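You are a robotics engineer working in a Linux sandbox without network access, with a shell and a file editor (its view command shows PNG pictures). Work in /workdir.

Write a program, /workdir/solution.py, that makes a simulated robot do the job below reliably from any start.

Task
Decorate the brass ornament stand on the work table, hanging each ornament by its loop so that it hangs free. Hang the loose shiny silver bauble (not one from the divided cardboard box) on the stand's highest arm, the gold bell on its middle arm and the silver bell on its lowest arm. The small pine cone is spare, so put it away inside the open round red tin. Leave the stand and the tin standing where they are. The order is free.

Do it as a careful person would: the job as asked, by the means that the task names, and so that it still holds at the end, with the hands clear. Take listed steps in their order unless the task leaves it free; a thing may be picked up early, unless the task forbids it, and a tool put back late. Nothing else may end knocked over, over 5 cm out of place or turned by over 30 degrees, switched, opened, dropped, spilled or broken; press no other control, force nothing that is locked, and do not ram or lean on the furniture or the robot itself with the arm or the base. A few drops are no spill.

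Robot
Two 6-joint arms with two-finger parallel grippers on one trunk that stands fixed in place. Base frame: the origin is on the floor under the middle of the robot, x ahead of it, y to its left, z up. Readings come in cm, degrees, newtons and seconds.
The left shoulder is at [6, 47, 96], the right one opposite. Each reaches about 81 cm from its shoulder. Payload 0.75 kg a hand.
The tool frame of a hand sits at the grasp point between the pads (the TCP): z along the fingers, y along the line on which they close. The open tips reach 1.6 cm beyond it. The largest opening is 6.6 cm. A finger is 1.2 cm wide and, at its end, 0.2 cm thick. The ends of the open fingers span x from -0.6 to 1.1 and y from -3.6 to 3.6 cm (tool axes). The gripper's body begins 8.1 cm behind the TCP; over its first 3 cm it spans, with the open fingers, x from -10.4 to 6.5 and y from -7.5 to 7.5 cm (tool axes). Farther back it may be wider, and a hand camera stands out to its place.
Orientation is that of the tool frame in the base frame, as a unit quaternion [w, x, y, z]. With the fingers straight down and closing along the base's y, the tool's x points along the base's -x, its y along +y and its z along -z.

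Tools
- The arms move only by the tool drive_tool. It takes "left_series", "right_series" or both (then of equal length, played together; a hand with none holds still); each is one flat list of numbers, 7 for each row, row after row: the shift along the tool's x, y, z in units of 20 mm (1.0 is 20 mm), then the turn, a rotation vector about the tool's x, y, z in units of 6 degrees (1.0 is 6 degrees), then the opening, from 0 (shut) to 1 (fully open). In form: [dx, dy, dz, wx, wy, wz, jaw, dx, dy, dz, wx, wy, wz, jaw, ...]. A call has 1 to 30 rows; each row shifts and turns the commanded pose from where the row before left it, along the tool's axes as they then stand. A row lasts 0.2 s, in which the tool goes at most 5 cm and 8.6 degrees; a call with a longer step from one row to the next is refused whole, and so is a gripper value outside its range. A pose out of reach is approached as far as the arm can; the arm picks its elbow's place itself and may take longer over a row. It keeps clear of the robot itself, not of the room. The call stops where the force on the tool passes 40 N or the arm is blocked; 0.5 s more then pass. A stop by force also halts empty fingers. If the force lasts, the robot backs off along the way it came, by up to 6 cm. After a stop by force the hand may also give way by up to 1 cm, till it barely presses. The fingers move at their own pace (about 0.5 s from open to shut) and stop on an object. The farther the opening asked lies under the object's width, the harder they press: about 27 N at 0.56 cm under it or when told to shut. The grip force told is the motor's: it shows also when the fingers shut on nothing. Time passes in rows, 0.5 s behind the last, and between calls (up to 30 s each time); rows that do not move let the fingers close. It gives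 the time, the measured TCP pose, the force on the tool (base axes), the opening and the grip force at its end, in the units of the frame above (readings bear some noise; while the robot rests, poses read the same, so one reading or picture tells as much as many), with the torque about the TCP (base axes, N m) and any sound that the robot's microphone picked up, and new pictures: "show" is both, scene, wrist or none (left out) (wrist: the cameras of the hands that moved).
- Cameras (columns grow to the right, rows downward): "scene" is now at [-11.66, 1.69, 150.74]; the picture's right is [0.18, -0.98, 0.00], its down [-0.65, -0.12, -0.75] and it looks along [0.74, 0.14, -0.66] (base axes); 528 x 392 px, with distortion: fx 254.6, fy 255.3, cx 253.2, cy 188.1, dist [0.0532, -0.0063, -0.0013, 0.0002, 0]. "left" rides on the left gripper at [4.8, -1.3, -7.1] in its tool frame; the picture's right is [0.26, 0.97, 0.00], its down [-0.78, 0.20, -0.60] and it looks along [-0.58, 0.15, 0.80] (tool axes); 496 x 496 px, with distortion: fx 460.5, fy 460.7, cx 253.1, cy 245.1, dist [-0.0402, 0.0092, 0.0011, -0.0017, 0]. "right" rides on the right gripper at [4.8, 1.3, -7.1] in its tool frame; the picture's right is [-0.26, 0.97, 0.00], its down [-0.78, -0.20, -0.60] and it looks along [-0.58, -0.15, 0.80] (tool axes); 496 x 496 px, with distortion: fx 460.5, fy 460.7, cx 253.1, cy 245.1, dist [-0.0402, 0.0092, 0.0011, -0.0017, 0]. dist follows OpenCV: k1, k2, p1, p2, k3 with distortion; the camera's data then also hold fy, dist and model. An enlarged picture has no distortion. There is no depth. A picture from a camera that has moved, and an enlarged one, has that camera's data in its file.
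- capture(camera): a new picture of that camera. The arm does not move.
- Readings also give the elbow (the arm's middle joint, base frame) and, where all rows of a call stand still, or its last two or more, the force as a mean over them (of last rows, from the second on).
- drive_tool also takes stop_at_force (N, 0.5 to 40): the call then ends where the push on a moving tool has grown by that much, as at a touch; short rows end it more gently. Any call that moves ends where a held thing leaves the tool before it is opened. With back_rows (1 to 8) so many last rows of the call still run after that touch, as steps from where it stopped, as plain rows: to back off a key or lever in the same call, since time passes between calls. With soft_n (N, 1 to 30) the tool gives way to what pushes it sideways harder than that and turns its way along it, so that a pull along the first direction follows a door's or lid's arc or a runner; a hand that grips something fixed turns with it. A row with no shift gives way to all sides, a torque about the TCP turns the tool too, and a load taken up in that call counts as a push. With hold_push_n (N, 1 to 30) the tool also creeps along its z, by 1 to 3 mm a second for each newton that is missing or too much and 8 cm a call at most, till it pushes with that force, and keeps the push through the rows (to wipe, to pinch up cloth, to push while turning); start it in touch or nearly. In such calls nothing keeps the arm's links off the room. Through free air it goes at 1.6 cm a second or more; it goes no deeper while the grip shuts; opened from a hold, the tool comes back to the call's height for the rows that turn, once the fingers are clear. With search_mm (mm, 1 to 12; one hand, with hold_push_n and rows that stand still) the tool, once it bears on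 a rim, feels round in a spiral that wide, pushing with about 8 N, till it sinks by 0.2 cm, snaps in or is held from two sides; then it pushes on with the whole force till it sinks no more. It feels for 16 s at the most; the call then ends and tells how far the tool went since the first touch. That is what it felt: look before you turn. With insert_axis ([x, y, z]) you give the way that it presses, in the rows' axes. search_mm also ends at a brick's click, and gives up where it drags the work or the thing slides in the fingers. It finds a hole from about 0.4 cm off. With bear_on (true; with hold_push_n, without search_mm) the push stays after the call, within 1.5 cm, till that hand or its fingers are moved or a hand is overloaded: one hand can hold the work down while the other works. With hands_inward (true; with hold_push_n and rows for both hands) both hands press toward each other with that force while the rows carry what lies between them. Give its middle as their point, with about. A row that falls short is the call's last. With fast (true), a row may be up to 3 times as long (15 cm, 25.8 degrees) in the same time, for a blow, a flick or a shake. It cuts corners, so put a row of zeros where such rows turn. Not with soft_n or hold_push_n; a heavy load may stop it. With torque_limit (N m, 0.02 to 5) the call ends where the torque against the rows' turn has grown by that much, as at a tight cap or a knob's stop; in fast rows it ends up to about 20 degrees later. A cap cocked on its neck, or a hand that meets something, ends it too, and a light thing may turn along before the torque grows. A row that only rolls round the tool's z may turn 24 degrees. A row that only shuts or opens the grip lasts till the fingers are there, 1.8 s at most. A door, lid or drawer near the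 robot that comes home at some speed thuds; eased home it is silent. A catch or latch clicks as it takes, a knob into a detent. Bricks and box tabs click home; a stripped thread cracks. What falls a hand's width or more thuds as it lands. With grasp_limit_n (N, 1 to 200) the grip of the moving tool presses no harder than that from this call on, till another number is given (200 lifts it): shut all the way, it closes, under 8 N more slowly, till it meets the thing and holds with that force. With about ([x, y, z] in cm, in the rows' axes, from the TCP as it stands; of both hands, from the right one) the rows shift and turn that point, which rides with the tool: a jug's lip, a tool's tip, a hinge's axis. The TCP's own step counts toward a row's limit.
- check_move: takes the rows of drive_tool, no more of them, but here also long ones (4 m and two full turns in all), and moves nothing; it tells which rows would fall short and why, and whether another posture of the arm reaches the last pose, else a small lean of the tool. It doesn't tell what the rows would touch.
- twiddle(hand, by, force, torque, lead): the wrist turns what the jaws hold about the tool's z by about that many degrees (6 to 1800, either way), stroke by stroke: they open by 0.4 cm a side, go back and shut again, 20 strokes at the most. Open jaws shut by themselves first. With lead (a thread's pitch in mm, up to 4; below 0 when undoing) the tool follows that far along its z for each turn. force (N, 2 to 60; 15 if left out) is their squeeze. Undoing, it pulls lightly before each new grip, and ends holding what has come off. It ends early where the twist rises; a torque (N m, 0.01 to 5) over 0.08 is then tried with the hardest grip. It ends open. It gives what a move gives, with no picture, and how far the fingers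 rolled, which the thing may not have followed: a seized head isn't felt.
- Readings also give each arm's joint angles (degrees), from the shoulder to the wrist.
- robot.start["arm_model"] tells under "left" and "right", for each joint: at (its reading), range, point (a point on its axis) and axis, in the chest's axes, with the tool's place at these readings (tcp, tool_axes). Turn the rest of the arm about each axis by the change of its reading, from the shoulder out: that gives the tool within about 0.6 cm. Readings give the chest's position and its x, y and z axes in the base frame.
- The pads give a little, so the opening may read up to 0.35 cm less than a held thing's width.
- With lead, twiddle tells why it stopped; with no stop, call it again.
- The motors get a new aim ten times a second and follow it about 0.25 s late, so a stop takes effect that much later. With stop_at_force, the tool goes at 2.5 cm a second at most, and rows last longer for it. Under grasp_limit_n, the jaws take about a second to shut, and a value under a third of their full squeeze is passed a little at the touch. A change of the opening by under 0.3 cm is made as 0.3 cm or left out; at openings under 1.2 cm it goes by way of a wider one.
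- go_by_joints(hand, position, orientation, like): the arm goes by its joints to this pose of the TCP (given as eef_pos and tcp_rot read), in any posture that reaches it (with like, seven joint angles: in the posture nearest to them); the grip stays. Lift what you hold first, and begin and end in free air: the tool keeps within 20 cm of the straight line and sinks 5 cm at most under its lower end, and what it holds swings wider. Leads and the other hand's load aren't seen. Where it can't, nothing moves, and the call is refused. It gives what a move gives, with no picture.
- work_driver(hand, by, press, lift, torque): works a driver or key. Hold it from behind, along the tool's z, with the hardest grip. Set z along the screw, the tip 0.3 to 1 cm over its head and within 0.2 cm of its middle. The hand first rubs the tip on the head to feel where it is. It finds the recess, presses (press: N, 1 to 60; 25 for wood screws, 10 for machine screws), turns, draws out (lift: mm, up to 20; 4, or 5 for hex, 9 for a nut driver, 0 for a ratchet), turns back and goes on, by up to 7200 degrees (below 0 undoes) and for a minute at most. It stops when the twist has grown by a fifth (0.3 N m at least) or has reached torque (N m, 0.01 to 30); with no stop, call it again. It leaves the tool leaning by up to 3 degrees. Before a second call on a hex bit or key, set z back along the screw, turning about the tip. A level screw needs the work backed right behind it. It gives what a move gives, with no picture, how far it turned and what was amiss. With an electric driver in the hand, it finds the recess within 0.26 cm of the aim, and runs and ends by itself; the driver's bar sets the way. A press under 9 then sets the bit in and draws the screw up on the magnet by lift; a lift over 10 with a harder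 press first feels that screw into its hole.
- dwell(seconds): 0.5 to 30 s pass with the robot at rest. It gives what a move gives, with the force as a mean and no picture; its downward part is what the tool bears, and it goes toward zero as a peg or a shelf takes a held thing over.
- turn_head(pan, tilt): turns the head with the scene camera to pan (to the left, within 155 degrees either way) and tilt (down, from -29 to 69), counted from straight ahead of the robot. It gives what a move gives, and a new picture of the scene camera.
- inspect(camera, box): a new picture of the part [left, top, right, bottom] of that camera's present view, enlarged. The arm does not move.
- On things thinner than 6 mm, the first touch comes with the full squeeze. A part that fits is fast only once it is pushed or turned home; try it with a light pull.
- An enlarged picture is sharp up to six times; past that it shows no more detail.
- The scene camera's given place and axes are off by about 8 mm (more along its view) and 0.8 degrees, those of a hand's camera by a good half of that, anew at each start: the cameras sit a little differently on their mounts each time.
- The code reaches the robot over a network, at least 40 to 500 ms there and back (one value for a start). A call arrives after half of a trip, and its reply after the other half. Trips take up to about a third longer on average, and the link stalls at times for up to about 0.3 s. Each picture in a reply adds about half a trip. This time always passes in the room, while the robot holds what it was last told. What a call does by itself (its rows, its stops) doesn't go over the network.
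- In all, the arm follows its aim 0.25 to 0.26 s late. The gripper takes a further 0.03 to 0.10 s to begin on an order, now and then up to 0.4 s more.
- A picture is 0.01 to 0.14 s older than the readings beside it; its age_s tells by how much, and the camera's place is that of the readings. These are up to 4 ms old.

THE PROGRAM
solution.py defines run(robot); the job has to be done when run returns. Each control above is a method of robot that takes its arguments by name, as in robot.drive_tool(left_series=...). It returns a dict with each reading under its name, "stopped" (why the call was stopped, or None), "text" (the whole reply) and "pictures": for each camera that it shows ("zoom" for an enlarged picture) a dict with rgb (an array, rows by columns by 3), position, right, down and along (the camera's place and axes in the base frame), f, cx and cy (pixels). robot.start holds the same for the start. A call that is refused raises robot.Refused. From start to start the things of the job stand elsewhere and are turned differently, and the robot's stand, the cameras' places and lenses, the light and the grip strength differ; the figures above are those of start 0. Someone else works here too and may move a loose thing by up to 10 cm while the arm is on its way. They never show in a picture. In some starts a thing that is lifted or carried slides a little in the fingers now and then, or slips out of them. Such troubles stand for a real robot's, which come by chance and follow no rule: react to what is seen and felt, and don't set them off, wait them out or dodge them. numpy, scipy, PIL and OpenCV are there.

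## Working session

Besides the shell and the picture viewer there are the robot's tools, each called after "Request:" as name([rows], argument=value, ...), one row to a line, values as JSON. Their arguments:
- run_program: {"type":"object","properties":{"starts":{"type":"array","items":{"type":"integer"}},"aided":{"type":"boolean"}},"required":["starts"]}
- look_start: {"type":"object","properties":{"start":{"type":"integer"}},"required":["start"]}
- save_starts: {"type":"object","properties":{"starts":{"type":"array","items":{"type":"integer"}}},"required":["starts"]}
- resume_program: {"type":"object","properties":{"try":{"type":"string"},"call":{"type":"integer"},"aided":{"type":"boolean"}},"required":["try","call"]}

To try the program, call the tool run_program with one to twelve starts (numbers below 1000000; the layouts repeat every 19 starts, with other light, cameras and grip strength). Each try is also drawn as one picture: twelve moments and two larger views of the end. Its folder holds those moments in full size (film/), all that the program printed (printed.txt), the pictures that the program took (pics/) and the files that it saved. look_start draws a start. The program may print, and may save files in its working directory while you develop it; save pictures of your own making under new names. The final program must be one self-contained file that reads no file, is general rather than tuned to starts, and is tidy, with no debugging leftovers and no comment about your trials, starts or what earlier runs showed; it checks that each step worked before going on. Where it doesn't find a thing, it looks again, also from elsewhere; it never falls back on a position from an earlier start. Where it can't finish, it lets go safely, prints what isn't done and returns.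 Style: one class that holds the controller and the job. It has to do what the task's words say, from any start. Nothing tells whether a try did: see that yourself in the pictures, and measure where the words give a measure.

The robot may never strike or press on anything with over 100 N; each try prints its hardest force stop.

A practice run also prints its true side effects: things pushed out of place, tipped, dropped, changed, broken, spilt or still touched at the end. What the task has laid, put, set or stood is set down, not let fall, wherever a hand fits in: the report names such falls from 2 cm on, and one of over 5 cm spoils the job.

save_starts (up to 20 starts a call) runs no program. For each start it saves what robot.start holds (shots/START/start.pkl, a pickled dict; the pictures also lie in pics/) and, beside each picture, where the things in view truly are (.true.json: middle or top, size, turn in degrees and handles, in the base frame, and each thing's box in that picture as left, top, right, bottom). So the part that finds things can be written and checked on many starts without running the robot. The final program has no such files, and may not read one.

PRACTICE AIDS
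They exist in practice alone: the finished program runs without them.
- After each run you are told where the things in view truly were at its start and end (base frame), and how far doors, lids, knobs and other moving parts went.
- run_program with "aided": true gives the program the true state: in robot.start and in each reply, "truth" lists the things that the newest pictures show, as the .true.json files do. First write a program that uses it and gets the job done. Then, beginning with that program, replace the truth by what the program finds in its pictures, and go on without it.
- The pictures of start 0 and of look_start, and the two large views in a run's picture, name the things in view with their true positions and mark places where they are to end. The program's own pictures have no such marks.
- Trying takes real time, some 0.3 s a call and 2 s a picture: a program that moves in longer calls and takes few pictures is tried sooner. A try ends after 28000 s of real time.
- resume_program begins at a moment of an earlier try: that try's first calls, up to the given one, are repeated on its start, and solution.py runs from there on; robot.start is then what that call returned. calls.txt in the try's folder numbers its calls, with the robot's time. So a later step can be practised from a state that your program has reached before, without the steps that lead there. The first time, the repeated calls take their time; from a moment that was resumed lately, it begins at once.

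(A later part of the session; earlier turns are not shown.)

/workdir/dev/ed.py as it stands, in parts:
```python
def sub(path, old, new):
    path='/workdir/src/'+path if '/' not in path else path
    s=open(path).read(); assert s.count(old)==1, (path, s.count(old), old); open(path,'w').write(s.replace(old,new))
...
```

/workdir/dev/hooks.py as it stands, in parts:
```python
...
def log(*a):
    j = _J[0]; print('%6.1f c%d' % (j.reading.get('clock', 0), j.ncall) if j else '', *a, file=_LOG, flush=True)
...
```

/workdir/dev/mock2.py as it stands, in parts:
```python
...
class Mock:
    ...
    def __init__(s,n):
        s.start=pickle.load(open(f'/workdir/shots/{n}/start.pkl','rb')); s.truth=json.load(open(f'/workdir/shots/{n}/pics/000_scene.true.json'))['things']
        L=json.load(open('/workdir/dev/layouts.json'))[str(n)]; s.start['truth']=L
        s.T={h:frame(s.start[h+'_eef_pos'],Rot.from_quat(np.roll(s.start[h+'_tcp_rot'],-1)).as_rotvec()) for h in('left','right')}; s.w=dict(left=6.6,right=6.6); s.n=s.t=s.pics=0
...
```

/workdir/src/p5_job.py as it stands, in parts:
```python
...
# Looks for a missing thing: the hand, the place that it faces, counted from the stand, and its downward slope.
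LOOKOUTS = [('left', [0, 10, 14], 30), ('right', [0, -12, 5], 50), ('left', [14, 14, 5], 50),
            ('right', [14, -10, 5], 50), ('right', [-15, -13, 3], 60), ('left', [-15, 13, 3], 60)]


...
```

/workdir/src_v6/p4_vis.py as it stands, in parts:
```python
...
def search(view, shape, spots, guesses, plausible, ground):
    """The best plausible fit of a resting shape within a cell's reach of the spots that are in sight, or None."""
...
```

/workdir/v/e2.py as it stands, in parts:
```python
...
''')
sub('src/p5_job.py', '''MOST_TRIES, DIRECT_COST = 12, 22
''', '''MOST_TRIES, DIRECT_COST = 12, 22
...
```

```bash
cd /workdir && cat > v/e3.py <<'EOF'
import sys; sys.path.insert(0,'/workdir/dev')
from ed import sub
sub('src/p5_job.py', '''LOOKOUTS = [('left', [0, 10, 14], 30), ('right', [0, -12, 5], 50), ('left', [14, 14, 5], 50),
            ('right', [14, -10, 5], 50), ('right', [-15, -13, 3], 60), ('left', [-15, 13, 3], 60)]
''', '''LOOKOUTS = [('left', [0, 10, 14], 30), ('right', [-15, -13, 3], 60), ('right', [0, -12, 5], 50),
            ('left', [14, 14, 5], 50), ('right', [14, -10, 5], 50), ('left', [-15, 13, 3], 60)]
''')
EOF
python3 v/e3.py; dev/build.sh hooks; (OMP_NUM_THREADS=1 timeout 550 python3 dev/mock2.py 0 1 2 3 4 5 6 7 8 9 > v/m1.txt 2>&1 &); OMP_NUM_THREADS=1 timeout 550 python3 dev/mock2.py 10 11 12 13 14 15 16 17 18; sleep 20; cat v/m1.txt
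```

```text
1684 solution.py
mock 10 calls 115 pics 32 sim s 296 cpu 10.6 []
mock 11 calls 114 pics 33 sim s 309 cpu 12.1 []
mock 12 calls 113 pics 33 sim s 294 cpu 12.2 []
mock 13 calls 116 pics 37 sim s 278 cpu 14.6 []
mock 14 calls 125 pics 43 sim s 302 cpu 11.1 []
mock 15 calls 114 pics 33 sim s 298 cpu 14.8 []
mock 16 calls 106 pics 33 sim s 279 cpu 12.3 []
mock 17 calls 117 pics 34 sim s 306 cpu 12.8 []
mock 18 calls 114 pics 32 sim s 295 cpu 11.0 []
mock 0 calls 109 pics 35 sim s 284 cpu 11.4 []
mock 1 calls 117 pics 35 sim s 299 cpu 8.9 []
mock 2 calls 116 pics 33 sim s 306 cpu 11.5 []
mock 3 calls 108 pics 33 sim s 288 cpu 12.2 []
mock 4 calls 118 pics 33 sim s 307 cpu 13.6 []
mock 5 calls 105 pics 33 sim s 278 cpu 13.6 []
mock 6 calls 116 pics 37 sim s 280 cpu 15.9 []
mock 7 calls 118 pics 33 sim s 312 cpu 12.3 []
mock 8 calls 112 pics 33 sim s 295 cpu 11.2 []
mock 9 calls 107 pics 33 sim s 281 cpu 12.1 []
```

Request:
run_program(starts=[137,139,147,148,149,150,151,152,153,154,155,156])

```text
start 137: the program ran to its end; ended at 465 s after 170 calls; force stops 0; side effects: none; picture: runs/019_start137/film.png
truly, at the start (base frame, cm): shiny silver bauble middle [72.9, 24.8, 78.1], turned 135.0 degrees; top arm of the stand top [52.3, 7.1, 109.2], turned -135.0 degrees; gold bell ornament middle [64.7, 15.9, 80.6], turned -50.0 degrees; middle arm of the stand top [59.7, 8.7, 102.2], turned 160.0 degrees; silver bell ornament middle [44.1, -6.2, 80.6], turned 170.0 degrees; low arm of the stand top [50.7, -0.3, 96.2], turned -70.0 degrees; pine cone ornament middle [40.3, -13.4, 81.0], turned 135.0 degrees; round tin middle [51.3, -21.0, 78.7], turned 50.0 degrees
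truly, at the end (base frame, cm): shiny silver bauble middle [51.9, 7.5, 104.2], turned 32.0 degrees; top arm of the stand top [52.3, 7.1, 109.2], turned -135.0 degrees; gold bell ornament middle [59.9, 9.4, 98.0], turned -46.0 degrees; middle arm of the stand top [59.7, 8.7, 102.2], turned 160.0 degrees; silver bell ornament middle [51.0, -0.2, 92.0], turned 111.0 degrees; low arm of the stand top [50.7, -0.3, 96.2], turned -70.0 degrees; pine cone ornament middle [51.3, -20.8, 81.4], turned 114.0 degrees; round tin middle [51.3, -21.0, 78.7], turned 50.0 degrees
truly, parts that move: right back drawer slides from 0 (shut) to 320 (open) mm: 0 at the start, 0 to 0 on the way, 0 at the end
gold bell: the gold bell has moved

start 139: the program ran to its end; ended at 423 s after 149 calls; force stops 0; side effects: none; picture: runs/019_start139/film.png
truly, at the start (base frame, cm): shiny silver bauble middle [65.8, 17.7, 78.1], turned 135.0 degrees; top arm of the stand top [45.3, 0.0, 109.2], turned -135.0 degrees; gold bell ornament middle [54.4, 9.2, 80.6], turned 135.0 degrees; middle arm of the stand top [52.6, 1.6, 102.2], turned 160.0 degrees; silver bell ornament middle [35.4, -9.9, 80.6], turned 135.0 degrees; low arm of the stand top [43.6, -7.3, 96.2], turned -70.0 degrees; pine cone ornament middle [30.5, -19.0, 81.0], turned -37.0 degrees; round tin middle [43.1, -26.0, 78.7], turned -7.0 degrees; brass ornament stand middle [49.0, -3.7, 95.2], turned -45.0 degrees
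truly, at the end (base frame, cm): shiny silver bauble middle [44.6, 0.6, 104.3], turned 24.0 degrees; top arm of the stand top [45.3, 0.0, 109.2], turned -135.0 degrees; gold bell ornament middle [52.9, 2.5, 98.0], turned 131.0 degrees; middle arm of the stand top [52.6, 1.6, 102.2], turned 160.0 degrees; silver bell ornament middle [43.4, -7.2, 92.2], turned 123.0 degrees; low arm of the stand top [43.6, -7.3, 96.2], turned -70.0 degrees; pine cone ornament middle [43.0, -25.9, 81.4], turned -44.0 degrees; round tin middle [43.1, -26.0, 78.7], turned -7.0 degrees
truly, parts that move: right back drawer slides from 0 (shut) to 320 (open) mm: 0 at the start, 0 to 0 on the way, 0 at the end

start 147: the program ran to its end; ended at 400 s after 157 calls; force stops 0; side effects: none; picture: runs/019_start147/film.png
truly, at the start (base frame, cm): shiny silver bauble middle [76.4, 28.3, 78.1], turned 135.0 degrees; top arm of the stand top [55.9, 10.6, 109.2], turned -135.0 degrees; gold bell ornament middle [67.7, 19.9, 80.6], turned -134.0 degrees; middle arm of the stand top [63.2, 12.2, 102.2], turned 160.0 degrees; silver bell ornament middle [46.0, 0.7, 80.6], turned 135.0 degrees; low arm of the stand top [54.2, 3.3, 96.2], turned -70.0 degrees; pine cone ornament middle [52.0, -7.6, 81.0], turned -83.0 degrees; round tin middle [60.0, -19.7, 78.7], turned -138.0 degrees
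truly, at the end (base frame, cm): shiny silver bauble middle [55.0, 11.5, 104.2], turned 55.0 degrees; top arm of the stand top [55.9, 10.6, 109.2], turned -135.0 degrees; gold bell ornament middle [63.3, 12.5, 98.0], turned -174.0 degrees; middle arm of the stand top [63.2, 12.2, 102.2], turned 160.0 degrees; silver bell ornament middle [53.2, 2.8, 92.0], turned 120.0 degrees; low arm of the stand top [54.2, 3.3, 96.2], turned -70.0 degrees; pine cone ornament middle [59.5, -19.7, 81.4], turned -101.0 degrees; round tin middle [60.0, -19.7, 78.7], turned -138.0 degrees
truly, parts that move: right back drawer slides from 0 (shut) to 320 (open) mm: 0 at the start, 0 to 0 on the way, 0 at the end

start 148: the program ran to its end; ended at 387 s after 150 calls; force stops 0; side effects: none; picture: runs/019_start148/film.png
truly, at the start (base frame, cm): shiny silver bauble middle [72.9, 24.8, 78.1], turned 135.0 degrees; top arm of the stand top [52.3, 7.1, 109.2], turned -135.0 degrees; gold bell ornament middle [62.2, 17.7, 80.6], turned -40.0 degrees; middle arm of the stand top [59.7, 8.7, 102.2], turned 160.0 degrees; silver bell ornament middle [42.4, -2.8, 80.6], turned 135.0 degrees; low arm of the stand top [50.7, -0.3, 96.2], turned -70.0 degrees; pine cone ornament middle [38.7, -10.3, 81.0], turned 56.0 degrees; round tin middle [51.8, -24.7, 78.7], turned 179.0 degrees
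truly, at the end (base frame, cm): shiny silver bauble middle [51.8, 7.6, 104.3], turned 12.0 degrees; top arm of the stand top [52.3, 7.1, 109.2], turned -135.0 degrees; gold bell ornament middle [60.0, 9.5, 98.0], turned -53.0 degrees; middle arm of the stand top [59.7, 8.7, 102.2], turned 160.0 degrees; silver bell ornament middle [50.2, -0.4, 92.1], turned 117.0 degrees; low arm of the stand top [50.7, -0.3, 96.2], turned -70.0 degrees; pine cone ornament middle [51.8, -24.6, 81.4], turned 61.0 degrees; round tin middle [51.8, -24.7, 78.7], turned 179.0 degrees
truly, parts that move: right back drawer slides from 0 (shut) to 320 (open) mm: 0 at the start, 0 to 0 on the way, 0 at the end

start 149: the program ran to its end; ended at 632 s after 226 calls; force stops 0; side effects: none; picture: runs/019_start149/film.png
truly, at the start (base frame, cm): shiny silver bauble middle [69.3, 21.3, 78.1], turned 135.0 degrees; top arm of the stand top [48.8, 3.5, 109.2], turned -135.0 degrees; gold bell ornament middle [58.0, 12.7, 80.6], turned 135.0 degrees; middle arm of the stand top [56.1, 5.2, 102.2], turned 160.0 degrees; silver bell ornament middle [38.9, -6.4, 80.6], turned 135.0 degrees; low arm of the stand top [47.2, -3.8, 96.2], turned -70.0 degrees; pine cone ornament middle [37.1, -14.6, 81.0], turned 157.0 degrees; round tin middle [55.0, -27.4, 78.7], turned -81.0 degrees
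truly, at the end (base frame, cm): shiny silver bauble middle [47.3, 5.0, 104.2], turned 48.0 degrees; top arm of the stand top [48.8, 3.5, 109.2], turned -135.0 degrees; gold bell ornament middle [56.3, 5.7, 98.0], turned 163.0 degrees; middle arm of the stand top [56.1, 5.2, 102.2], turned 160.0 degrees; silver bell ornament middle [46.8, -3.9, 92.0], turned 141.0 degrees; low arm of the stand top [47.2, -3.8, 96.2], turned -70.0 degrees; pine cone ornament middle [66.0, -28.2, 81.4], turned -61.0 degrees; round tin middle [64.1, -27.1, 78.7], turned -82.0 degrees
truly, parts that move: right back drawer slides from 0 (shut) to 320 (open) mm: 0 at the start, 0 to 0 on the way, 0 at the end
pine cone: the right arm stopped: stopped in row 9 (right hand): the held thing left the tool; the commanded pose is now the measured one
pine cone: the right arm stopped: stopped in row 8 (right hand): the held thing left the tool; the commanded pose is now the measured one
pine cone: the right arm stopped: stopped in row 10 (right hand): the held thing left the tool; the commanded pose is now the measured one
pine cone: the right arm stopped: stopped in row 10 (right hand): the held thing left the tool; the commanded pose is now the measured one

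start 150: the program ran to its end; ended at 421 s after 153 calls; force stops 0; side effects: none; picture: runs/019_start150/film.png
truly, at the start (base frame, cm): shiny silver bauble middle [76.4, 28.3, 78.1], turned 135.0 degrees; top arm of the stand top [55.9, 10.6, 109.2], turned -135.0 degrees; gold bell ornament middle [66.0, 21.5, 80.6], turned 141.0 degrees; middle arm of the stand top [63.2, 12.2, 102.2], turned 160.0 degrees; silver bell ornament middle [46.0, 0.7, 80.6], turned 135.0 degrees; low arm of the stand top [54.2, 3.3, 96.2], turned -70.0 degrees; pine cone ornament middle [41.6, -8.4, 81.0], turned 123.0 degrees; round tin middle [57.2, -17.7, 78.7], turned -33.0 degrees
truly, at the end (base frame, cm): shiny silver bauble middle [55.5, 11.0, 104.2], turned 33.0 degrees; top arm of the stand top [55.9, 10.6, 109.2], turned -135.0 degrees; gold bell ornament middle [63.4, 12.7, 98.0], turned 148.0 degrees; middle arm of the stand top [63.2, 12.2, 102.2], turned 160.0 degrees; silver bell ornament middle [53.5, 3.0, 92.0], turned 135.0 degrees; low arm of the stand top [54.2, 3.3, 96.2], turned -70.0 degrees; pine cone ornament middle [56.9, -17.9, 81.4], turned 90.0 degrees; round tin middle [57.2, -17.7, 78.7], turned -33.0 degrees
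truly, parts that move: right back drawer slides from 0 (shut) to 320 (open) mm: 0 at the start, 0 to 0 on the way, 0 at the end

start 151: the program ran to its end; ended at 382 s after 150 calls; force stops 0; side effects: none; picture: runs/019_start151/film.png
truly, at the start (base frame, cm): shiny silver bauble middle [76.4, 28.3, 78.1], turned 135.0 degrees; top arm of the stand top [55.9, 10.6, 109.2], turned -135.0 degrees; gold bell ornament middle [65.1, 19.8, 80.6], turned 135.0 degrees; middle arm of the stand top [63.2, 12.2, 102.2], turned 160.0 degrees; silver bell ornament middle [46.0, 0.7, 80.6], turned 135.0 degrees; low arm of the stand top [54.2, 3.3, 96.2], turned -70.0 degrees; pine cone ornament middle [45.5, -11.8, 81.0], turned 53.0 degrees; round tin middle [57.1, -16.7, 78.7], turned 103.0 degrees
truly, at the end (base frame, cm): shiny silver bauble middle [55.1, 11.4, 104.2], turned 54.0 degrees; top arm of the stand top [55.9, 10.6, 109.2], turned -135.0 degrees; gold bell ornament middle [63.4, 12.9, 98.0], turned 148.0 degrees; middle arm of the stand top [63.2, 12.2, 102.2], turned 160.0 degrees; silver bell ornament middle [53.1, 2.9, 92.0], turned 138.0 degrees; low arm of the stand top [54.2, 3.3, 96.2], turned -70.0 degrees; pine cone ornament middle [57.0, -16.5, 81.4], turned 47.0 degrees; round tin middle [57.1, -16.7, 78.7], turned 103.0 degrees
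truly, parts that move: right back drawer slides from 0 (shut) to 320 (open) mm: 0 at the start, 0 to 0 on the way, 0 at the end

start 152: the program ran to its end; ended at 477 s after 175 calls; force stops 0; side effects: none; picture: runs/019_start152/film.png
truly, at the start (base frame, cm): shiny silver bauble middle [69.3, 21.3, 78.1], turned 135.0 degrees; top arm of the stand top [48.8, 3.5, 109.2], turned -135.0 degrees; gold bell ornament middle [56.9, 15.7, 80.6], turned 132.0 degrees; middle arm of the stand top [56.1, 5.2, 102.2], turned 160.0 degrees; silver bell ornament middle [38.9, -6.4, 80.6], turned 135.0 degrees; low arm of the stand top [47.2, -3.8, 96.2], turned -70.0 degrees; pine cone ornament middle [36.3, -13.1, 81.0], turned -46.0 degrees; round tin middle [59.0, -19.5, 78.7], turned -41.0 degrees
truly, at the end (base frame, cm): shiny silver bauble middle [48.3, 4.0, 104.3], turned 65.0 degrees; top arm of the stand top [48.8, 3.5, 109.2], turned -135.0 degrees; gold bell ornament middle [56.3, 5.6, 98.0], turned 132.0 degrees; middle arm of the stand top [56.1, 5.2, 102.2], turned 160.0 degrees; silver bell ornament middle [46.8, -3.9, 92.0], turned 125.0 degrees; low arm of the stand top [47.2, -3.8, 96.2], turned -70.0 degrees; pine cone ornament middle [59.2, -19.3, 81.4], turned -86.0 degrees; round tin middle [59.0, -19.5, 78.7], turned -41.0 degrees
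truly, parts that move: right back drawer slides from 0 (shut) to 320 (open) mm: 0 at the start, 0 to 0 on the way, 0 at the end
silver bell: the silver bell is not where it was

start 153: the program ran to its end; ended at 383 s after 154 calls; force stops 0; side effects: none; picture: runs/019_start153/film.png
truly, at the start (base frame, cm): shiny silver bauble middle [76.4, 28.3, 78.1], turned 135.0 degrees; top arm of the stand top [55.9, 10.6, 109.2], turned -135.0 degrees; gold bell ornament middle [69.2, 18.5, 80.6], turned 126.0 degrees; middle arm of the stand top [63.2, 12.2, 102.2], turned 160.0 degrees; silver bell ornament middle [46.0, 0.7, 80.6], turned 135.0 degrees; low arm of the stand top [54.2, 3.3, 96.2], turned -70.0 degrees; pine cone ornament middle [48.5, -7.6, 81.0], turned -40.0 degrees; round tin middle [68.0, -15.4, 78.7], turned 118.0 degrees
truly, at the end (base frame, cm): shiny silver bauble middle [55.2, 11.2, 104.2], turned 48.0 degrees; top arm of the stand top [55.9, 10.6, 109.2], turned -135.0 degrees; gold bell ornament middle [63.3, 12.7, 98.0], turned 137.0 degrees; middle arm of the stand top [63.2, 12.2, 102.2], turned 160.0 degrees; silver bell ornament middle [53.4, 3.0, 92.0], turned 138.0 degrees; low arm of the stand top [54.2, 3.3, 96.2], turned -70.0 degrees; pine cone ornament middle [67.9, -15.6, 81.4], turned -90.0 degrees; round tin middle [68.0, -15.4, 78.7], turned 119.0 degrees
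truly, parts that move: right back drawer slides from 0 (shut) to 320 (open) mm: 0 at the start, 0 to 0 on the way, 0 at the end

start 154: the program ran to its end; ended at 413 s after 151 calls; force stops 0; side effects: none; picture: runs/019_start154/film.png
truly, at the start (base frame, cm): shiny silver bauble middle [76.4, 28.3, 78.1], turned 135.0 degrees; top arm of the stand top [55.9, 10.6, 109.2], turned -135.0 degrees; gold bell ornament middle [65.1, 19.8, 80.6], turned 135.0 degrees; middle arm of the stand top [63.2, 12.2, 102.2], turned 160.0 degrees; silver bell ornament middle [48.1, -2.0, 80.6], turned -50.0 degrees; low arm of the stand top [54.2, 3.3, 96.2], turned -70.0 degrees; pine cone ornament middle [43.8, -9.9, 81.0], turned 135.0 degrees; round tin middle [56.7, -21.8, 78.7], turned 140.0 degrees
truly, at the end (base frame, cm): shiny silver bauble middle [55.6, 10.8, 104.2], turned 42.0 degrees; top arm of the stand top [55.9, 10.6, 109.2], turned -135.0 degrees; gold bell ornament middle [63.3, 12.5, 98.0], turned 145.0 degrees; middle arm of the stand top [63.2, 12.2, 102.2], turned 160.0 degrees; silver bell ornament middle [53.1, 2.9, 92.0], turned -28.0 degrees; low arm of the stand top [54.2, 3.3, 96.2], turned -70.0 degrees; pine cone ornament middle [56.0, -21.8, 81.4], turned 120.0 degrees; round tin middle [56.7, -21.8, 78.7], turned 140.0 degrees
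truly, parts that move: right back drawer slides from 0 (shut) to 320 (open) mm: 0 at the start, 0 to 0 on the way, 0 at the end

start 155: the program ran to its end; ended at 441 s after 154 calls; force stops 0; side effects: none; picture: runs/019_start155/film.png
truly, at the start (base frame, cm): shiny silver bauble middle [69.3, 21.3, 78.1], turned 135.0 degrees; top arm of the stand top [48.8, 3.5, 109.2], turned -135.0 degrees; gold bell ornament middle [58.0, 12.7, 80.6], turned 135.0 degrees; middle arm of the stand top [56.1, 5.2, 102.2], turned 160.0 degrees; silver bell ornament middle [39.2, -8.4, 80.6], turned -116.0 degrees; low arm of the stand top [47.2, -3.8, 96.2], turned -70.0 degrees; pine cone ornament middle [35.9, -17.0, 81.0], turned -51.0 degrees; round tin middle [53.3, -24.6, 78.7], turned -95.0 degrees
truly, at the end (base frame, cm): shiny silver bauble middle [47.9, 4.3, 104.3], turned 22.0 degrees; top arm of the stand top [48.8, 3.5, 109.2], turned -135.0 degrees; gold bell ornament middle [56.5, 6.1, 98.0], turned 120.0 degrees; middle arm of the stand top [56.1, 5.2, 102.2], turned 160.0 degrees; silver bell ornament middle [46.9, -3.9, 92.0], turned -66.0 degrees; low arm of the stand top [47.2, -3.8, 96.2], turned -70.0 degrees; pine cone ornament middle [53.0, -24.6, 81.4], turned -89.0 degrees; round tin middle [53.3, -24.6, 78.7], turned -95.0 degrees
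truly, parts that move: right back drawer slides from 0 (shut) to 320 (open) mm: 0 at the start, 0 to 0 on the way, 0 at the end

start 156: the program ran to its end; ended at 399 s after 155 calls; force stops 0; side effects: none; picture: runs/019_start156/film.png
truly, at the start (base frame, cm): shiny silver bauble middle [72.9, 24.8, 78.1], turned 135.0 degrees; top arm of the stand top [52.3, 7.1, 109.2], turned -135.0 degrees; gold bell ornament middle [64.7, 15.9, 80.6], turned -50.0 degrees; middle arm of the stand top [59.7, 8.7, 102.2], turned 160.0 degrees; silver bell ornament middle [44.1, -6.2, 80.6], turned 170.0 degrees; low arm of the stand top [50.7, -0.3, 96.2], turned -70.0 degrees; pine cone ornament middle [40.3, -13.4, 81.0], turned 135.0 degrees; round tin middle [51.3, -21.0, 78.7], turned 50.0 degrees
truly, at the end (base frame, cm): shiny silver bauble middle [51.6, 7.9, 104.3], turned 21.0 degrees; top arm of the stand top [52.3, 7.1, 109.2], turned -135.0 degrees; gold bell ornament middle [59.7, 8.9, 98.0], turned -47.0 degrees; middle arm of the stand top [59.7, 8.7, 102.2], turned 160.0 degrees; silver bell ornament middle [50.7, -0.3, 92.0], turned 104.0 degrees; low arm of the stand top [50.7, -0.3, 96.2], turned -70.0 degrees; pine cone ornament middle [51.2, -20.8, 81.4], turned 123.0 degrees; round tin middle [51.3, -21.0, 78.7], turned 50.0 degrees
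truly, parts that move: right back drawer slides from 0 (shut) to 320 (open) mm: 0 at the start, 0 to 0 on the way, 0 at the end
```

```bash
cd /workdir && grep -n "handle\|!!\|STOPPED\|surveyed\|plan \|jaw" runs/019_start149/log.txt | cut -c1-230 | sed -n '12,200p' | grep -v "!! \(travel\|glide\|follow\|handle\)" 
```

```text
135: 255.7 c79   jaw left 6.6 -> 6.61 0.0
145: 278.4 c87 surveyed [('tin', 'seen'), ('silver bauble', 'done'), ('pine cone', 'seen'), ('silver bell', 'seen')]
146: 278.4 c87 handle pine cone
147: 278.4 c87 plan pine cone right True cost 5.1 | pick head 122 pitch 69 yz -0.01 xz -0.35 | goal head 84 pitch 70 yz 0.00 xz -0.34 tilt 0  hold [-0.   0.   4.3] q [  37.   31.  100.   27.   50. -104.] [ 15.  39.  81.  23.  54. 
150: 292.7 c90 plan pine cone right True cost 5.1 | pick head 119 pitch 69 yz -0.01 xz -0.35 | goal head 84 pitch 70 yz 0.00 xz -0.34 tilt 0  hold [-0.   0.   4.3] q [  37.   31.  100.   27.   49. -101.] [ 15.  39.  81.  23.  54. 
157: 306.2 c96   jaw right 0 -> 4.29 13.2
158: 309.2 c97   STOPPED drive_tool stopped in row 9 (right hand): the held thing left the tool; the commanded pose is now the measured one | clock: 309.2 left_eef_pos: [30.61, 58.58, 122.84] left_tcp_rot: [0.215, -0.212, 0.952, 0
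161: 309.2 c97   !! pick_up the right arm stopped: stopped in row 9 (right hand): the held thing left the tool; the commanded pose is now the measured one
163: 311.3 c98   jaw right 0 -> 0.08 24.0
165: 313.7 c99   jaw right 6.6 -> 6.57 0.1
172: 322.9 c106 surveyed [('tin', 'seen'), ('pine cone', 'seen'), ('silver bell', 'seen')]
173: 322.9 c106 handle pine cone
174: 322.9 c106 plan pine cone right True cost 5.4 | pick head 73 pitch 70 yz -0.00 xz -0.35 | goal head 57 pitch 70 yz 0.00 xz -0.34 tilt 0  hold [ 0.  -0.   4.3] q [ 40.  24. 112.  24.  28. -53.] [ 17.  35.  89.  19.  42. -53.] 
177: 336.6 c108 plan pine cone right True cost 5.3 | pick head 70 pitch 70 yz -0.01 xz -0.35 | goal head 39 pitch 70 yz 0.00 xz -0.34 tilt 0  hold [0.  0.  4.3] q [ 40.  24. 112.  22.  27. -48.] [ 19.  33.  92.  12.  36. -28.] cpu
187: 355.8 c117   jaw right 0 -> 4.37 13.5
188: 359.2 c118   STOPPED drive_tool stopped in row 8 (right hand): the held thing left the tool; the commanded pose is now the measured one | clock: 359.2 left_eef_pos: [30.61, 58.51, 122.84] left_tcp_rot: [0.214, -0.211, 0.952, 
191: 359.2 c118   !! pick_up the right arm stopped: stopped in row 8 (right hand): the held thing left the tool; the commanded pose is now the measured one
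193: 361.2 c119   jaw right 0 -> 0.11 15.0
195: 363.7 c120   jaw right 6.6 -> 6.61 0.1
202: 370.8 c126 surveyed [('tin', 'seen'), ('pine cone', 'seen'), ('silver bell', 'seen')]
203: 370.8 c126 handle pine cone
204: 370.8 c126 plan pine cone right True cost 5.6 | pick head 25 pitch 70 yz 0.00 xz -0.35 | goal head -3 pitch 70 yz 0.00 xz -0.34 tilt 0  hold [ 0.  -0.   4.3] q [ 49.  24. 113. -18.  25.  40.] [ 25.  34.  91. -14.  38.  38.] c
207: 384.7 c128 plan pine cone right True cost 5.5 | pick head 22 pitch 70 yz 0.00 xz -0.35 | goal head -3 pitch 70 yz 0.00 xz -0.34 tilt 0  hold [ 0.  -0.   4.3] q [ 49.  24. 112. -20.  26.  44.] [ 25.  34.  91. -14.  38.  38.] c
216: 401.8 c136   jaw right 0 -> 4.41 13.4
217: 405.6 c137   STOPPED drive_tool stopped in row 10 (right hand): the held thing left the tool; the commanded pose is now the measured one | clock: 405.6 left_eef_pos: [30.6, 58.51, 122.85] left_tcp_rot: [0.214, -0.211, 0.952, 
220: 405.6 c137   !! pick_up the right arm stopped: stopped in row 10 (right hand): the held thing left the tool; the commanded pose is now the measured one
222: 407.6 c138   jaw right 0 -> 0.11 23.9
224: 410.4 c139   jaw right 6.6 -> 6.61 0.1
231: 417.5 c145 surveyed [('tin', 'seen'), ('pine cone', 'seen'), ('silver bell', 'seen')]
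232: 417.5 c145 handle silver bell
233: 417.5 c145 plan silver bell right True cost 11.5 | pick head 2 pitch 56 yz -0.01 xz -0.56 | goal head 8 pitch 58 yz 0.00 xz -0.53 tilt 0 yaw 30 hold [0.1 0.1 3.9] q [ 62.  37.  95. -48.  40.  95.] [ 54.  35.  72. -28.  53.  5
236: 432.2 c147 plan silver bell right True cost 11.8 | pick head 3 pitch 56 yz -0.01 xz -0.56 | goal head 8 pitch 58 yz 0.00 xz -0.53 tilt 0 yaw 30 hold [0.1 0.1 3.9] q [ 62.  37.  95. -47.  39.  94.] [ 54.  35.  72. -28.  53.  5
241: 449.1 c151   jaw right 5.2 -> 5.09 0.1
247: 460.1 c157   jaw right 0 -> 3.69 14.1
265: 479.0 c166   jaw right 6.6 -> 6.61 0.1
274: 498.4 c174 surveyed [('tin', 'seen'), ('pine cone', 'seen'), ('silver bell', 'done')]
275: 498.4 c174 handle pine cone
276: 498.4 c174 plan pine cone right True cost 5.4 | pick head -29 pitch 70 yz 0.00 xz -0.34 | goal head -48 pitch 70 yz 0.00 xz -0.34 tilt 0  hold [ 0.  -0.   4.3] q [ 55.  31. 100. -25.  50. 102.] [ 29.  41.  78. -22.  58.  88.]
279: 510.3 c176 plan pine cone right True cost 5.4 | pick head -29 pitch 70 yz 0.00 xz -0.34 | goal head -48 pitch 70 yz 0.00 xz -0.34 tilt 0  hold [ 0.  -0.   4.3] q [ 55.  31.  99. -25.  50. 102.] [ 29.  41.  78. -22.  58.  88.]
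286: 524.3 c182   jaw right 0 -> 4.45 13.2
287: 527.6 c183   STOPPED drive_tool stopped in row 10 (right hand): the held thing left the tool; the commanded pose is now the measured one | clock: 527.6 left_eef_pos: [30.48, 58.59, 122.29] left_tcp_rot: [0.204, -0.214, 0.954,
290: 527.6 c183   !! pick_up the right arm stopped: stopped in row 10 (right hand): the held thing left the tool; the commanded pose is now the measured one
292: 529.6 c184   jaw right 0 -> 0.0 4.7
294: 532.0 c185   jaw right 6.6 -> 6.57 0.0
300: 539.2 c191 surveyed [('tin', 'seen'), ('pine cone', 'seen')]
301: 539.2 c191 handle pine cone
302: 539.2 c191 plan pine cone right True cost 5.6 | pick head 149 pitch 80 yz -0.01 xz -0.18 | goal head 123 pitch 80 yz 0.00 xz -0.17 tilt 0  hold [ 0.1 -0.   4.3] q [  44.   34.   91.   12.   57. -114.] [  18.   45.   68.   11.
305: 555.0 c194 plan pine cone right True cost 5.5 | pick head -166 pitch 80 yz -0.01 xz -0.17 | goal head 141 pitch 80 yz 0.00 xz -0.17 tilt 0  hold [0.1 0.1 4.3] q [  46.   38.   84.    6.   66. -153.] [  19.   47.   64.    9.  
313: 574.6 c201   jaw right 0 -> 4.22 12.9
326: 599.6 c211   jaw right 5.4 -> 5.36 0.0
329: 616.1 c215   jaw right 6.6 -> 6.57 0.1
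333: 616.1 c219 surveyed [('tin', 'seen'), ('pine cone', 'done')]
345: 632.2 c226 surveyed [('tin', 'seen'), ('gold bell', 'done'), ('silver bauble', 'done'), ('pine cone', 'done'), ('silver bell', 'done')]
```

View /workdir/runs/019_start149/film.png

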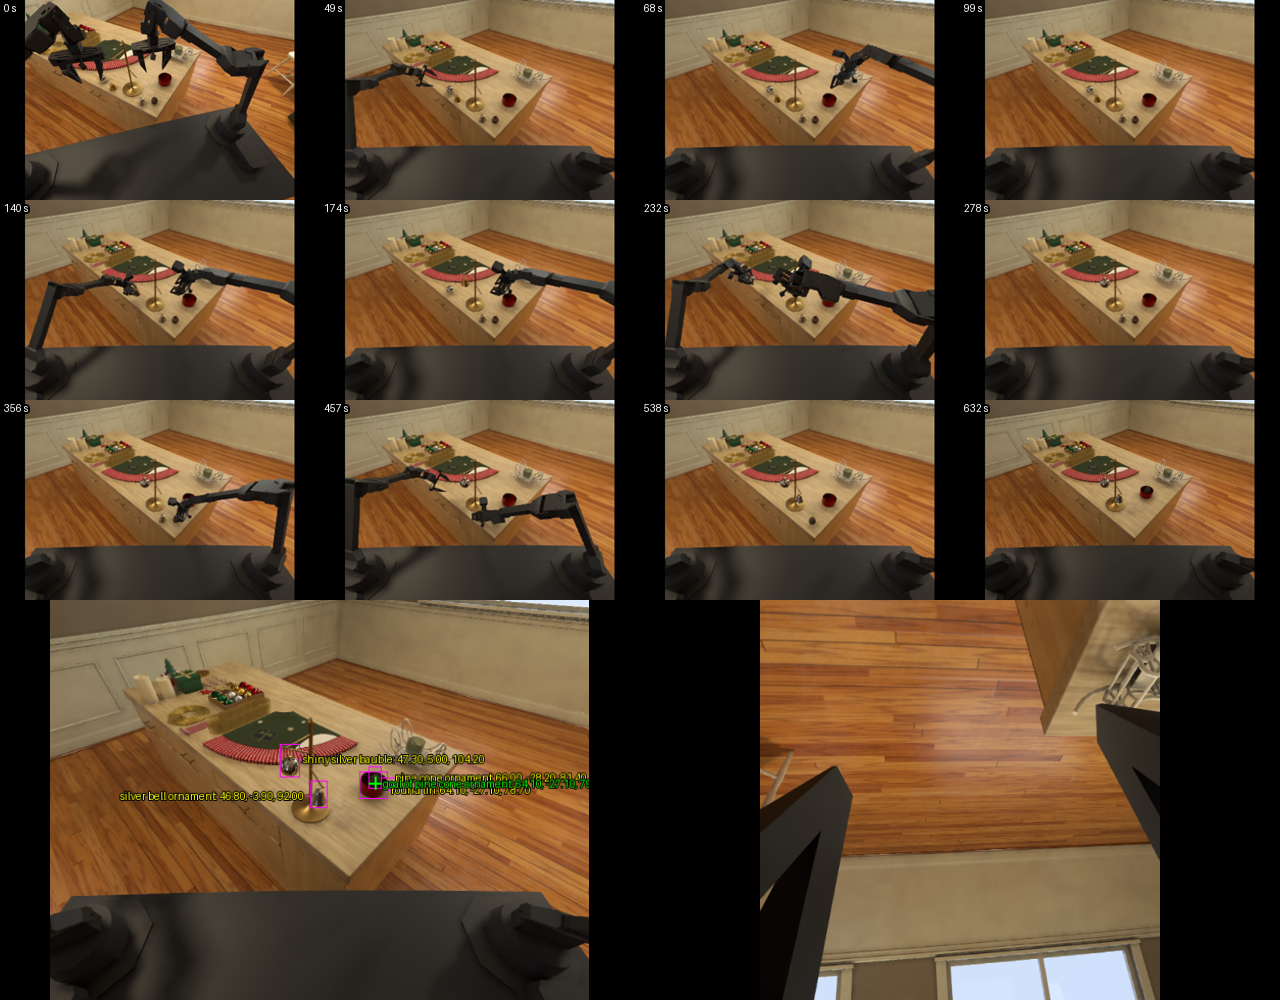

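```bash
cd /workdir && sed -n '146,165p;168,172p;283,290p;305,333p' runs/019_start149/log.txt | cut -c1-200; echo; for f in runs/01[3-9]_*/log.txt; do awk '/handle/ && !/!!/{t=$0} /jaw/ && / 0 -> /{ if (t ~ /pine cone/ && $(NF-1)>1) printf "%s/%s ", $(NF-1), $NF }' $f; done; echo; grep -c "left the tool" runs/01[3-9]_*/printed.txt | grep -v ":0"; grep -h "left the tool" runs/01[3-9]_*/printed.txt | cut -c1-70
```

```text
 278.4 c87 handle pine cone
 278.4 c87 plan pine cone right True cost 5.1 | pick head 122 pitch 69 yz -0.01 xz -0.35 | goal head 84 pitch 70 yz 0.00 xz -0.34 tilt 0  hold [-0.   0.   4.3] q [  37.   31.  100.   27.   50. -104.] 
 292.7 c89     follow right 4.0 dq [  54.7   43.3   19.1   16.   -39.5 -103.3] err [-0.07 -0.05  0.22  0.01 -0.21  0.01] tcp [-0.01 -0.08 -0.06] w 6.61
 292.7 c90   locate 58 go_and_see CONE share 0.65 wire 0.55 seen 1.00 n 1 at [ 37.   -14.82  76.43] axis [ 0.   -0.01  1.  ]
 292.7 c90 plan pine cone right True cost 5.1 | pick head 119 pitch 69 yz -0.01 xz -0.35 | goal head 84 pitch 70 yz 0.00 xz -0.34 tilt 0  hold [-0.   0.   4.3] q [  37.   31.  100.   27.   49. -101.] 
 297.1 c91     follow right 4.0 dq [ 4.3  5.2 -6.   8.4  2.9  4.7] err [ 0.12 -0.23  0.51 -0.39 -0.18  0.08] tcp [-0.19 -0.16 -0.1 ] w 6.61
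 297.1 c91 pick_up right pine cone
 297.1 c92   locate 59 pick_up CONE share 0.81 wire 0.75 seen 0.94 n 1 d [-0.1  0.  -0.  -0.8  0.4  0.2]
 299.8 c93     follow right 0.8 dq [ 0.9  2.2  0.5  1.2 -2.9 -0.6] err [-0.06 -0.03 -0.01 -0.13  0.22 -0.07] tcp [-0.02 -0.09  0.02] w 6.61
 299.8 c94   locate 60 pick_up CONE share 0.81 wire 0.73 seen 0.97 n 1 d [ 0.   0.   0.  -0.2 -0.2 -0. ]
 303.3 c95     follow right 0.8 dq [ 2.2  5.1  0.9  2.3 -6.3 -1.3] err [-0.04  0.02 -0.05  0.12 -0.11 -0.3 ] tcp [0.07 0.04 0.01] w 6.61
 306.2 c96   jaw right 0 -> 4.29 13.2
 309.2 c97   STOPPED drive_tool stopped in row 9 (right hand): the held thing left the tool; the commanded pose is now the measured one | clock: 309.2 left_eef_pos: [30.61, 58.58, 122.84] left_tcp_rot
 309.2 c97   !! follow the right arm stopped: stopped in row 9 (right hand): the held thing left the tool; the commanded pose is now the measured one
 309.2 c97   !! glide the right arm stopped: stopped in row 9 (right hand): the held thing left the tool; the commanded pose is now the measured one
 309.2 c97   !! pick_up the right arm stopped: stopped in row 9 (right hand): the held thing left the tool; the commanded pose is now the measured one
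 309.2 c97   !! handle the right arm stopped: stopped in row 9 (right hand): the held thing left the tool; the commanded pose is now the measured one
 311.3 c98   jaw right 0 -> 0.08 24.0
 311.3 c98 let_go right pine cone
 313.7 c99   jaw right 6.6 -> 6.57 0.1
 322.9 c106   learn scene True offs  mount [ 0.83  0.98 -0.39  0.73  0.17  0.53] stand [ 53.59  -1.71  76.29 134.82]
 322.9 c106   locate 62 confirm TIN share 0.82 wire 0.00 seen 1.00 n 1 at [ 54.69 -27.74  76.51] axis [0. 0. 1.]
 322.9 c106   locate 63 confirm BELL share 0.77 wire 0.70 seen 1.00 n 1 at [38.73 -6.68 76.41] axis [-0.04  0.01  1.  ]
 322.9 c106   locate 64 search CONE share 0.72 wire 0.57 seen 1.00 n 1 scene spots 101 at [ 37.54 -15.64  76.35] axis [-0.   -0.01  1.  ] tint [-0.94 -0.02 -0.04]
 322.9 c106 surveyed [('tin', 'seen'), ('pine cone', 'seen'), ('silver bell', 'seen')]
 517.7 c179     follow right 0.8 dq [-0.8  1.9  0.5 -0.9 -2.6  0.5] err [-0.13 -0.19 -0.11  0.32 -0.01 -0.31] tcp [0.05 0.05 0.16] w 6.61
 517.7 c180   locate 93 pick_up CONE share 0.83 wire 0.77 seen 0.95 n 1 d [ 0.  -0.  -0.  -0.1  0.   0.2]
 521.5 c181     follow right 0.8 dq [-1.9  5.1  1.3 -2.3 -6.3  1.6] err [ 0.11 -0.11 -0.03 -0.16  0.09  0.07] tcp [-0.01  0.05  0.11] w 6.61
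 524.3 c182   jaw right 0 -> 4.45 13.2
 527.6 c183   STOPPED drive_tool stopped in row 10 (right hand): the held thing left the tool; the commanded pose is now the measured one | clock: 527.6 left_eef_pos: [30.48, 58.59, 122.29] left_tcp_r
 527.6 c183   !! follow the right arm stopped: stopped in row 10 (right hand): the held thing left the tool; the commanded pose is now the measured one
 527.6 c183   !! glide the right arm stopped: stopped in row 10 (right hand): the held thing left the tool; the commanded pose is now the measured one
 527.6 c183   !! pick_up the right arm stopped: stopped in row 10 (right hand): the held thing left the tool; the commanded pose is now the measured one
 555.0 c194 plan pine cone right True cost 5.5 | pick head -166 pitch 80 yz -0.01 xz -0.17 | goal head 141 pitch 80 yz 0.00 xz -0.17 tilt 0  hold [0.1 0.1 4.3] q [  46.   38.   84.    6.   66. -153.] 
 563.6 c195     follow right 4.0 dq [ 13.3  10.8 -18.9  -8.4  16.4 -43.9] err [ 1.57  0.22 -0.21 -0.29  0.08  0.51] tcp [-0.85  0.81 -0.09] w 6.57
 563.6 c195 pick_up right pine cone
 563.6 c196   locate 98 pick_up CONE share 0.65 wire 0.66 seen 0.86 n 1 d [-0.2 -0.1  0.  -0.8  1.7 -0. ]
 566.4 c197     follow right 0.8 dq [-1.3  0.4  3.2  0.4 -3.7 -0.6] err [ 0.72 -0.24  0.18 -0.81 -0.34  0.19] tcp [-0.2   0.24  0.08] w 6.57
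 568.2 c198     follow right 0.8 dq [-0.7  0.2 -0.2  0.8  0.3 -0.2] err [ 0.34 -0.09  0.17 -0.53 -0.25 -0.07] tcp [-0.07  0.06 -0.03] w 6.57
 568.2 c199   locate 99 pick_up CONE share 0.78 wire 0.68 seen 0.98 n 1 d [ 0.3 -0.   0.2 -0.8 -1.1  0.1]
 571.8 c200     follow right 0.8 dq [-0.1  3.3  3.2  0.8 -6.3 -0.4] err [ 0.09 -0.04  0.11 -0.26 -0.13  0.24] tcp [-0.   -0.03 -0.03] w 6.57
 574.6 c201   jaw right 0 -> 4.22 12.9
 577.4 c202     follow right 1.5 dq [ 0.1 -6.2 -4.  -0.7 10.2  1.3] err [ 0.12  0.09  0.29 -0.23 -0.19  0.28] tcp [-0.09 -0.07 -0.21] w 4.22
 577.4 c202 stow right pine cone
 583.9 c203     follow right 3.0 dq [-27.8   9.2 -20.5   3.6   6.4  28. ] err [ 0.01  0.18 -0.18  0.19  0.25 -0.16] tcp [-0.05  0.06 -0.06] w 4.07
 583.9 c205   locate 100 stow TIN share 0.69 wire 0.00 seen 0.88 n 1 d [ 9.   0.4  0.1  0.  -0.3  0.6]
 583.9 c205   locate 101 stow TIN share 0.69 wire 0.00 seen 0.49 n 2 d [ 0. -0. -0.  0. -0. -0.]
 590.4 c206     follow right 3.0 dq [  3.4  15.  -24.  -18.5  -3.2  -9.3] err [-0.05  0.3  -0.65  0.19  0.67  0.3 ] tcp [-0.05 -0.02  0.01] w 4.07
 590.4 c208   locate 102 stow TIN share 0.75 wire 0.00 seen 0.85 n 1 d [-0.1 -0.   0.1 -0.1 -0.1  0.1]
 590.4 c208   locate 103 stow TIN share 0.77 wire 0.00 seen 0.73 n 2 d [ 0.1  0.  -0.   0.2 -0.5  1. ]
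 590.4 c208 set_down right pine cone
 595.3 c209     follow right 0.8 dq [ 0.1  2.4  6.9 -0.6 -9.4  1.3] err [-0.01 -0.29 -0.15  0.19  0.05 -0.3 ] tcp [0.09 0.09 0.38] w 4.07
 597.0 c210     follow right 0.8 dq [ 0.   0.3  0.2 -0.2 -0.   0.3] err [ 0.04 -0.   -0.32  0.06  0.15 -0.33] tcp [0.06 0.08 0.17] w 4.07
 597.0 c210 let_go right pine cone
 599.6 c211   jaw right 5.4 -> 5.36 0.0
 603.4 c212     follow right 0.8 dq [ 1.1 -6.2 -0.1  0.2  6.3 -0.1] err [ 0.03 -0.23  0.3   0.35 -0.3   0.39] tcp [-0.04  0.15  0.06] w 5.36
 613.0 c214     follow right 4.0 dq [-48.  -77.   42.5   9.1  18.5 131.8] err [-0.06 -0.14  0.46  0.01 -0.17 -0.23] tcp [-0.04 -0.01 -0.19] w 5.36
 616.1 c215   jaw right 6.6 -> 6.57 0.1
 616.1 c219   locate 104 learn_from_stand STAND share 0.83 wire 0.80 seen 1.00 n 1 d [ 0.  -0.  -0.   0.   0.  -0.1]
 616.1 c219   learn scene True offs  mount [ 0.88  1.06 -0.42  0.75  0.1   0.44] stand [ 53.53  -1.66  76.27 134.81]
 616.1 c219   locate 105 confirm TIN share 0.81 wire 0.00 seen 1.00 n 1 at [ 63.92 -27.33  76.41] axis [-0. -0.  1.]
 616.1 c219 surveyed [('tin', 'seen'), ('pine cone', 'done')]

4.19/13.3 4.3/12.2 4.41/14.1 4.38/12.2 4.37/12.7 4.25/12.2 4.31/12.7 4.13/12.7 4.22/12.7 4.34/12.4 4.46/13.8 4.38/12.5 4.34/12.3 4.42/12.3 4.3/12.2 4.37/12.1 4.41/12.5 4.42/11.8 4.42/15.2 4.43/12.8 4.35/12.7 4.38/12.6 4.23/12.5 4.38/12.3 4.39/11.2 4.3/13.0 4.22/12.6 4.33/12.4 4.51/12.3 4.37/12.7 4.29/12.4 3.9/11.3 4.16/13.4 4.25/13.0 4.19/13.1 4.27/13.1 4.37/11.9 4.42/11.7 4.29/12.4 4.36/11.6 5.04/11.7 4.14/12.5 4.39/12.2 4.24/12.2 4.37/13.1 4.33/13.0 4.21/12.6 4.21/12.6 4.13/12.0 4.37/12.5 4.88/12.7 4.06/12.4 4.21/13.0 4.17/12.9 4.17/12.8 4.34/12.0 4.21/11.5 4.37/12.1 4.25/14.4 4.39/12.7 4.25/12.6 4.38/12.2 4.29/11.8 4.19/12.2 4.26/12.7 4.41/11.9 4.41/12.7 4.33/11.8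 4.32/11.6 5.07/12.6 4.44/11.2 4.35/12.5 4.35/12.2 4.35/12.1 4.28/13.1 4.39/11.9 4.29/12.8 4.42/12.3 4.39/12.3 4.33/12.0 4.32/11.6 4.34/13.0 4.39/11.9 4.4/12.2 4.22/12.5 4.42/12.8 4.39/12.2 4.39/12.9 4.26/12.9 4.29/13.2 4.37/13.5 4.41/13.4 4.45/13.2 4.22/12.9 4.45/12.4 4.37/12.1 4.28/12.2 4.25/12.4 4.35/13.5 4.4/12.1 4.32/12.3 
runs/014_start117/printed.txt:1
runs/014_start118/printed.txt:1
runs/014_start119/printed.txt:2
runs/015_start53/printed.txt:2
runs/015_start58/printed.txt:2
runs/015_start59/printed.txt:2
runs/016_start119/printed.txt:1
runs/016_start131/printed.txt:1
runs/016_start134/printed.txt:4
runs/018_start135/printed.txt:2
runs/018_start140/printed.txt:1
runs/019_start149/printed.txt:4
pine cone: the right arm stopped: stopped in row 9 (right hand): the h
pine cone: the right arm stopped: stopped in row 7 (right hand): the h
gold bell: the left arm stopped: stopped in row 8 (left hand): the hel
gold bell: the left arm stopped: stopped in row 30 (left hand): the he
silver bell: the right arm stopped: stopped in row 9 (right hand): the
pine cone: the right arm stopped: stopped in row 8 (right hand): the h
pine cone: the right arm stopped: stopped in row 7 (right hand): the h
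pine cone: the right arm stopped: stopped in row 9 (right hand): the h
gold bell: the left arm stopped: stopped in row 10 (left hand): the he
left hand: the left arm stopped: stopped in row 24 (left hand): the he
silver bell: the left arm stopped: stopped in row 8 (left hand): the h
gold bell: the left arm stopped: stopped in row 11 (left hand): the he
pine cone: the right arm stopped: stopped in row 10 (right hand): the 
pine cone: the right arm stopped: stopped in row 10 (right hand): the 
pine cone: the left arm stopped: stopped in row 4 (left hand): the hel
pine cone: the left arm stopped: stopped in row 5 (left hand): the hel
silver bell: the right arm stopped: stopped in row 9 (right hand): the
silver bell: the right arm stopped: stopped in row 8 (right hand): the
pine cone: the right arm stopped: stopped in row 10 (right hand): the 
pine cone: the right arm stopped: stopped in row 9 (right hand): the h
pine cone: the right arm stopped: stopped in row 8 (right hand): the h
pine cone: the right arm stopped: stopped in row 10 (right hand): the 
pine cone: the right arm stopped: stopped in row 10 (right hand): the 
```

```bash
cd /workdir && python3 - <<'EOF'
import glob,re,collections
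R=collections.defaultdict(list)
for f in sorted(glob.glob('runs/01[3-9]_*/log.txt')):
    s=re.search(r'start(\d+)',f).group(1); name=None; w=None; pitch=''
    for l in open(f):
        m=re.search(r'c\d+ handle (.*)',l)
        if m: name=m.group(1)
        m=re.search(r'plan .*pick head \S+ pitch (\S+).*hold \[(.*?)\]',l)
        if m: pitch=m.group(1)+'/'+m.group(2).split()[2]
        m=re.search(r'jaw (\w+) 0 -> (\S+)',l)
        if m and w is None and float(m.group(2))>1: hand=m.group(1); w=[float(m.group(2))]
        m=re.search(r'follow (\w+) .* w (\S+)$',l)
        if m and w and m.group(1)==hand: w.append(float(m.group(2)))
        if 'left the tool' in l and 'STOPPED' in l and w: w.append(0)
        if 'let_go' in l and w: R[name].append((s,pitch,w)); w=None
for n,v in R.items():
    print(n,len(v),'slips',[(s,p,len(w)) for s,p,w in v if w[-1]==0])
    print('   creep',[(s,p,round(w[0]-w[-1],2)) for s,p,w in v if w[-1]>0 and abs(w[0]-w[-1])>0.12])
print(collections.Counter(p for s,p,w in R['pine cone']))
EOF
```

```text
gold bell 85 slips [('119', '38/3.1', 2), ('119', '38/3.1', 3), ('59', '38/3.1', 2), ('59', '38/3.1', 8), ('131', '38/3.1', 3)]
   creep [('105', '34/3.7', 0.17), ('109', '38/3.1', 0.27), ('112', '38/3.1', 0.12), ('52', '37/3.1', 0.26), ('53', '37/3.1', 0.33), ('55', '38/3.1', 0.13), ('56', '36/3.1', 0.24), ('126', '38/3.1', 0.2), ('128', '38/3.1', 0.36), ('131', '20/3.6', 0.35), ('134', '38/3.1', 0.18), ('119', '38/3.1', 0.46), ('134', '37/3.1', 0.18), ('149', '38/3.1', 0.42), ('156', '34/3.7', 0.22)]
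silver bauble 73 slips []
   creep [('105', '41/-0.4', 0.29), ('115', '41/-0.4', 0.28), ('119', '39/0.4', 0.12), ('58', '46/-0.3', 0.12), ('135', '41/-0.4', 0.33), ('136', '47/0.4', 0.24), ('138', '47/0.4', 0.21), ('149', '47/0.4', 0.27)]
silver bell 79 slips [('53', '46/3.', 2), ('119', '27/3.7', 2), ('135', '37/3.1', 2), ('135', '38/3.1', 2)]
   creep [('103', '37/3.1', 0.15), ('105', '37/3.1', 0.38), ('118', '45/3.', 0.16), ('119', '38/3.1', 0.22), ('121', '38/3.1', 0.33), ('56', '38/3.1', 0.26), ('58', '37/3.1', 0.39), ('119', '62/2.7', 0.48), ('126', '37/3.1', 0.13), ('135', '37/3.1', 0.46), ('138', '38/3.1', 0.22), ('139', '37/3.1', 0.45), ('156', '45/3.', 0.14)]
pine cone 100 slips [('117', '70/4.3', 2), ('118', '70/4.3', 2), ('53', '70/4.3', 2), ('58', '79/4.3', 2), ('58', '80/4.3', 2), ('134', '50/4.3', 2), ('134', '63/2.8', 2), ('134', '40/4.3', 2), ('140', '60/4.3', 2), ('149', '69/4.3', 2), ('149', '70/4.3', 2), ('149', '70/4.3', 2), ('149', '70/4.3', 2)]
   creep [('112', '70/4.3', 0.12), ('56', '81/2.6', 0.16), ('59', '70/4.3', 0.13), ('130', '69/4.3', 0.17), ('148', '70/4.3', 0.34), ('149', '80/4.3', 0.15)]
Counter({'70/4.3': 49, '69/4.3': 21, '60/4.3': 7, '80/4.3': 4, '50/4.3': 2, '40/4.3': 2, '59/4.3': 1, '68/4.3': 1, '49/3.6': 1, '40/4.': 1, '81/2.6': 1, '36/4.': 1, '56/4.2': 1, '79/4.3': 1, '55/2.3': 1, '59/2.3': 1, '33/3.4': 1, '53/4.2': 1, '74/3.3': 1, '63/2.8': 1, '36/3.4': 1})
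```

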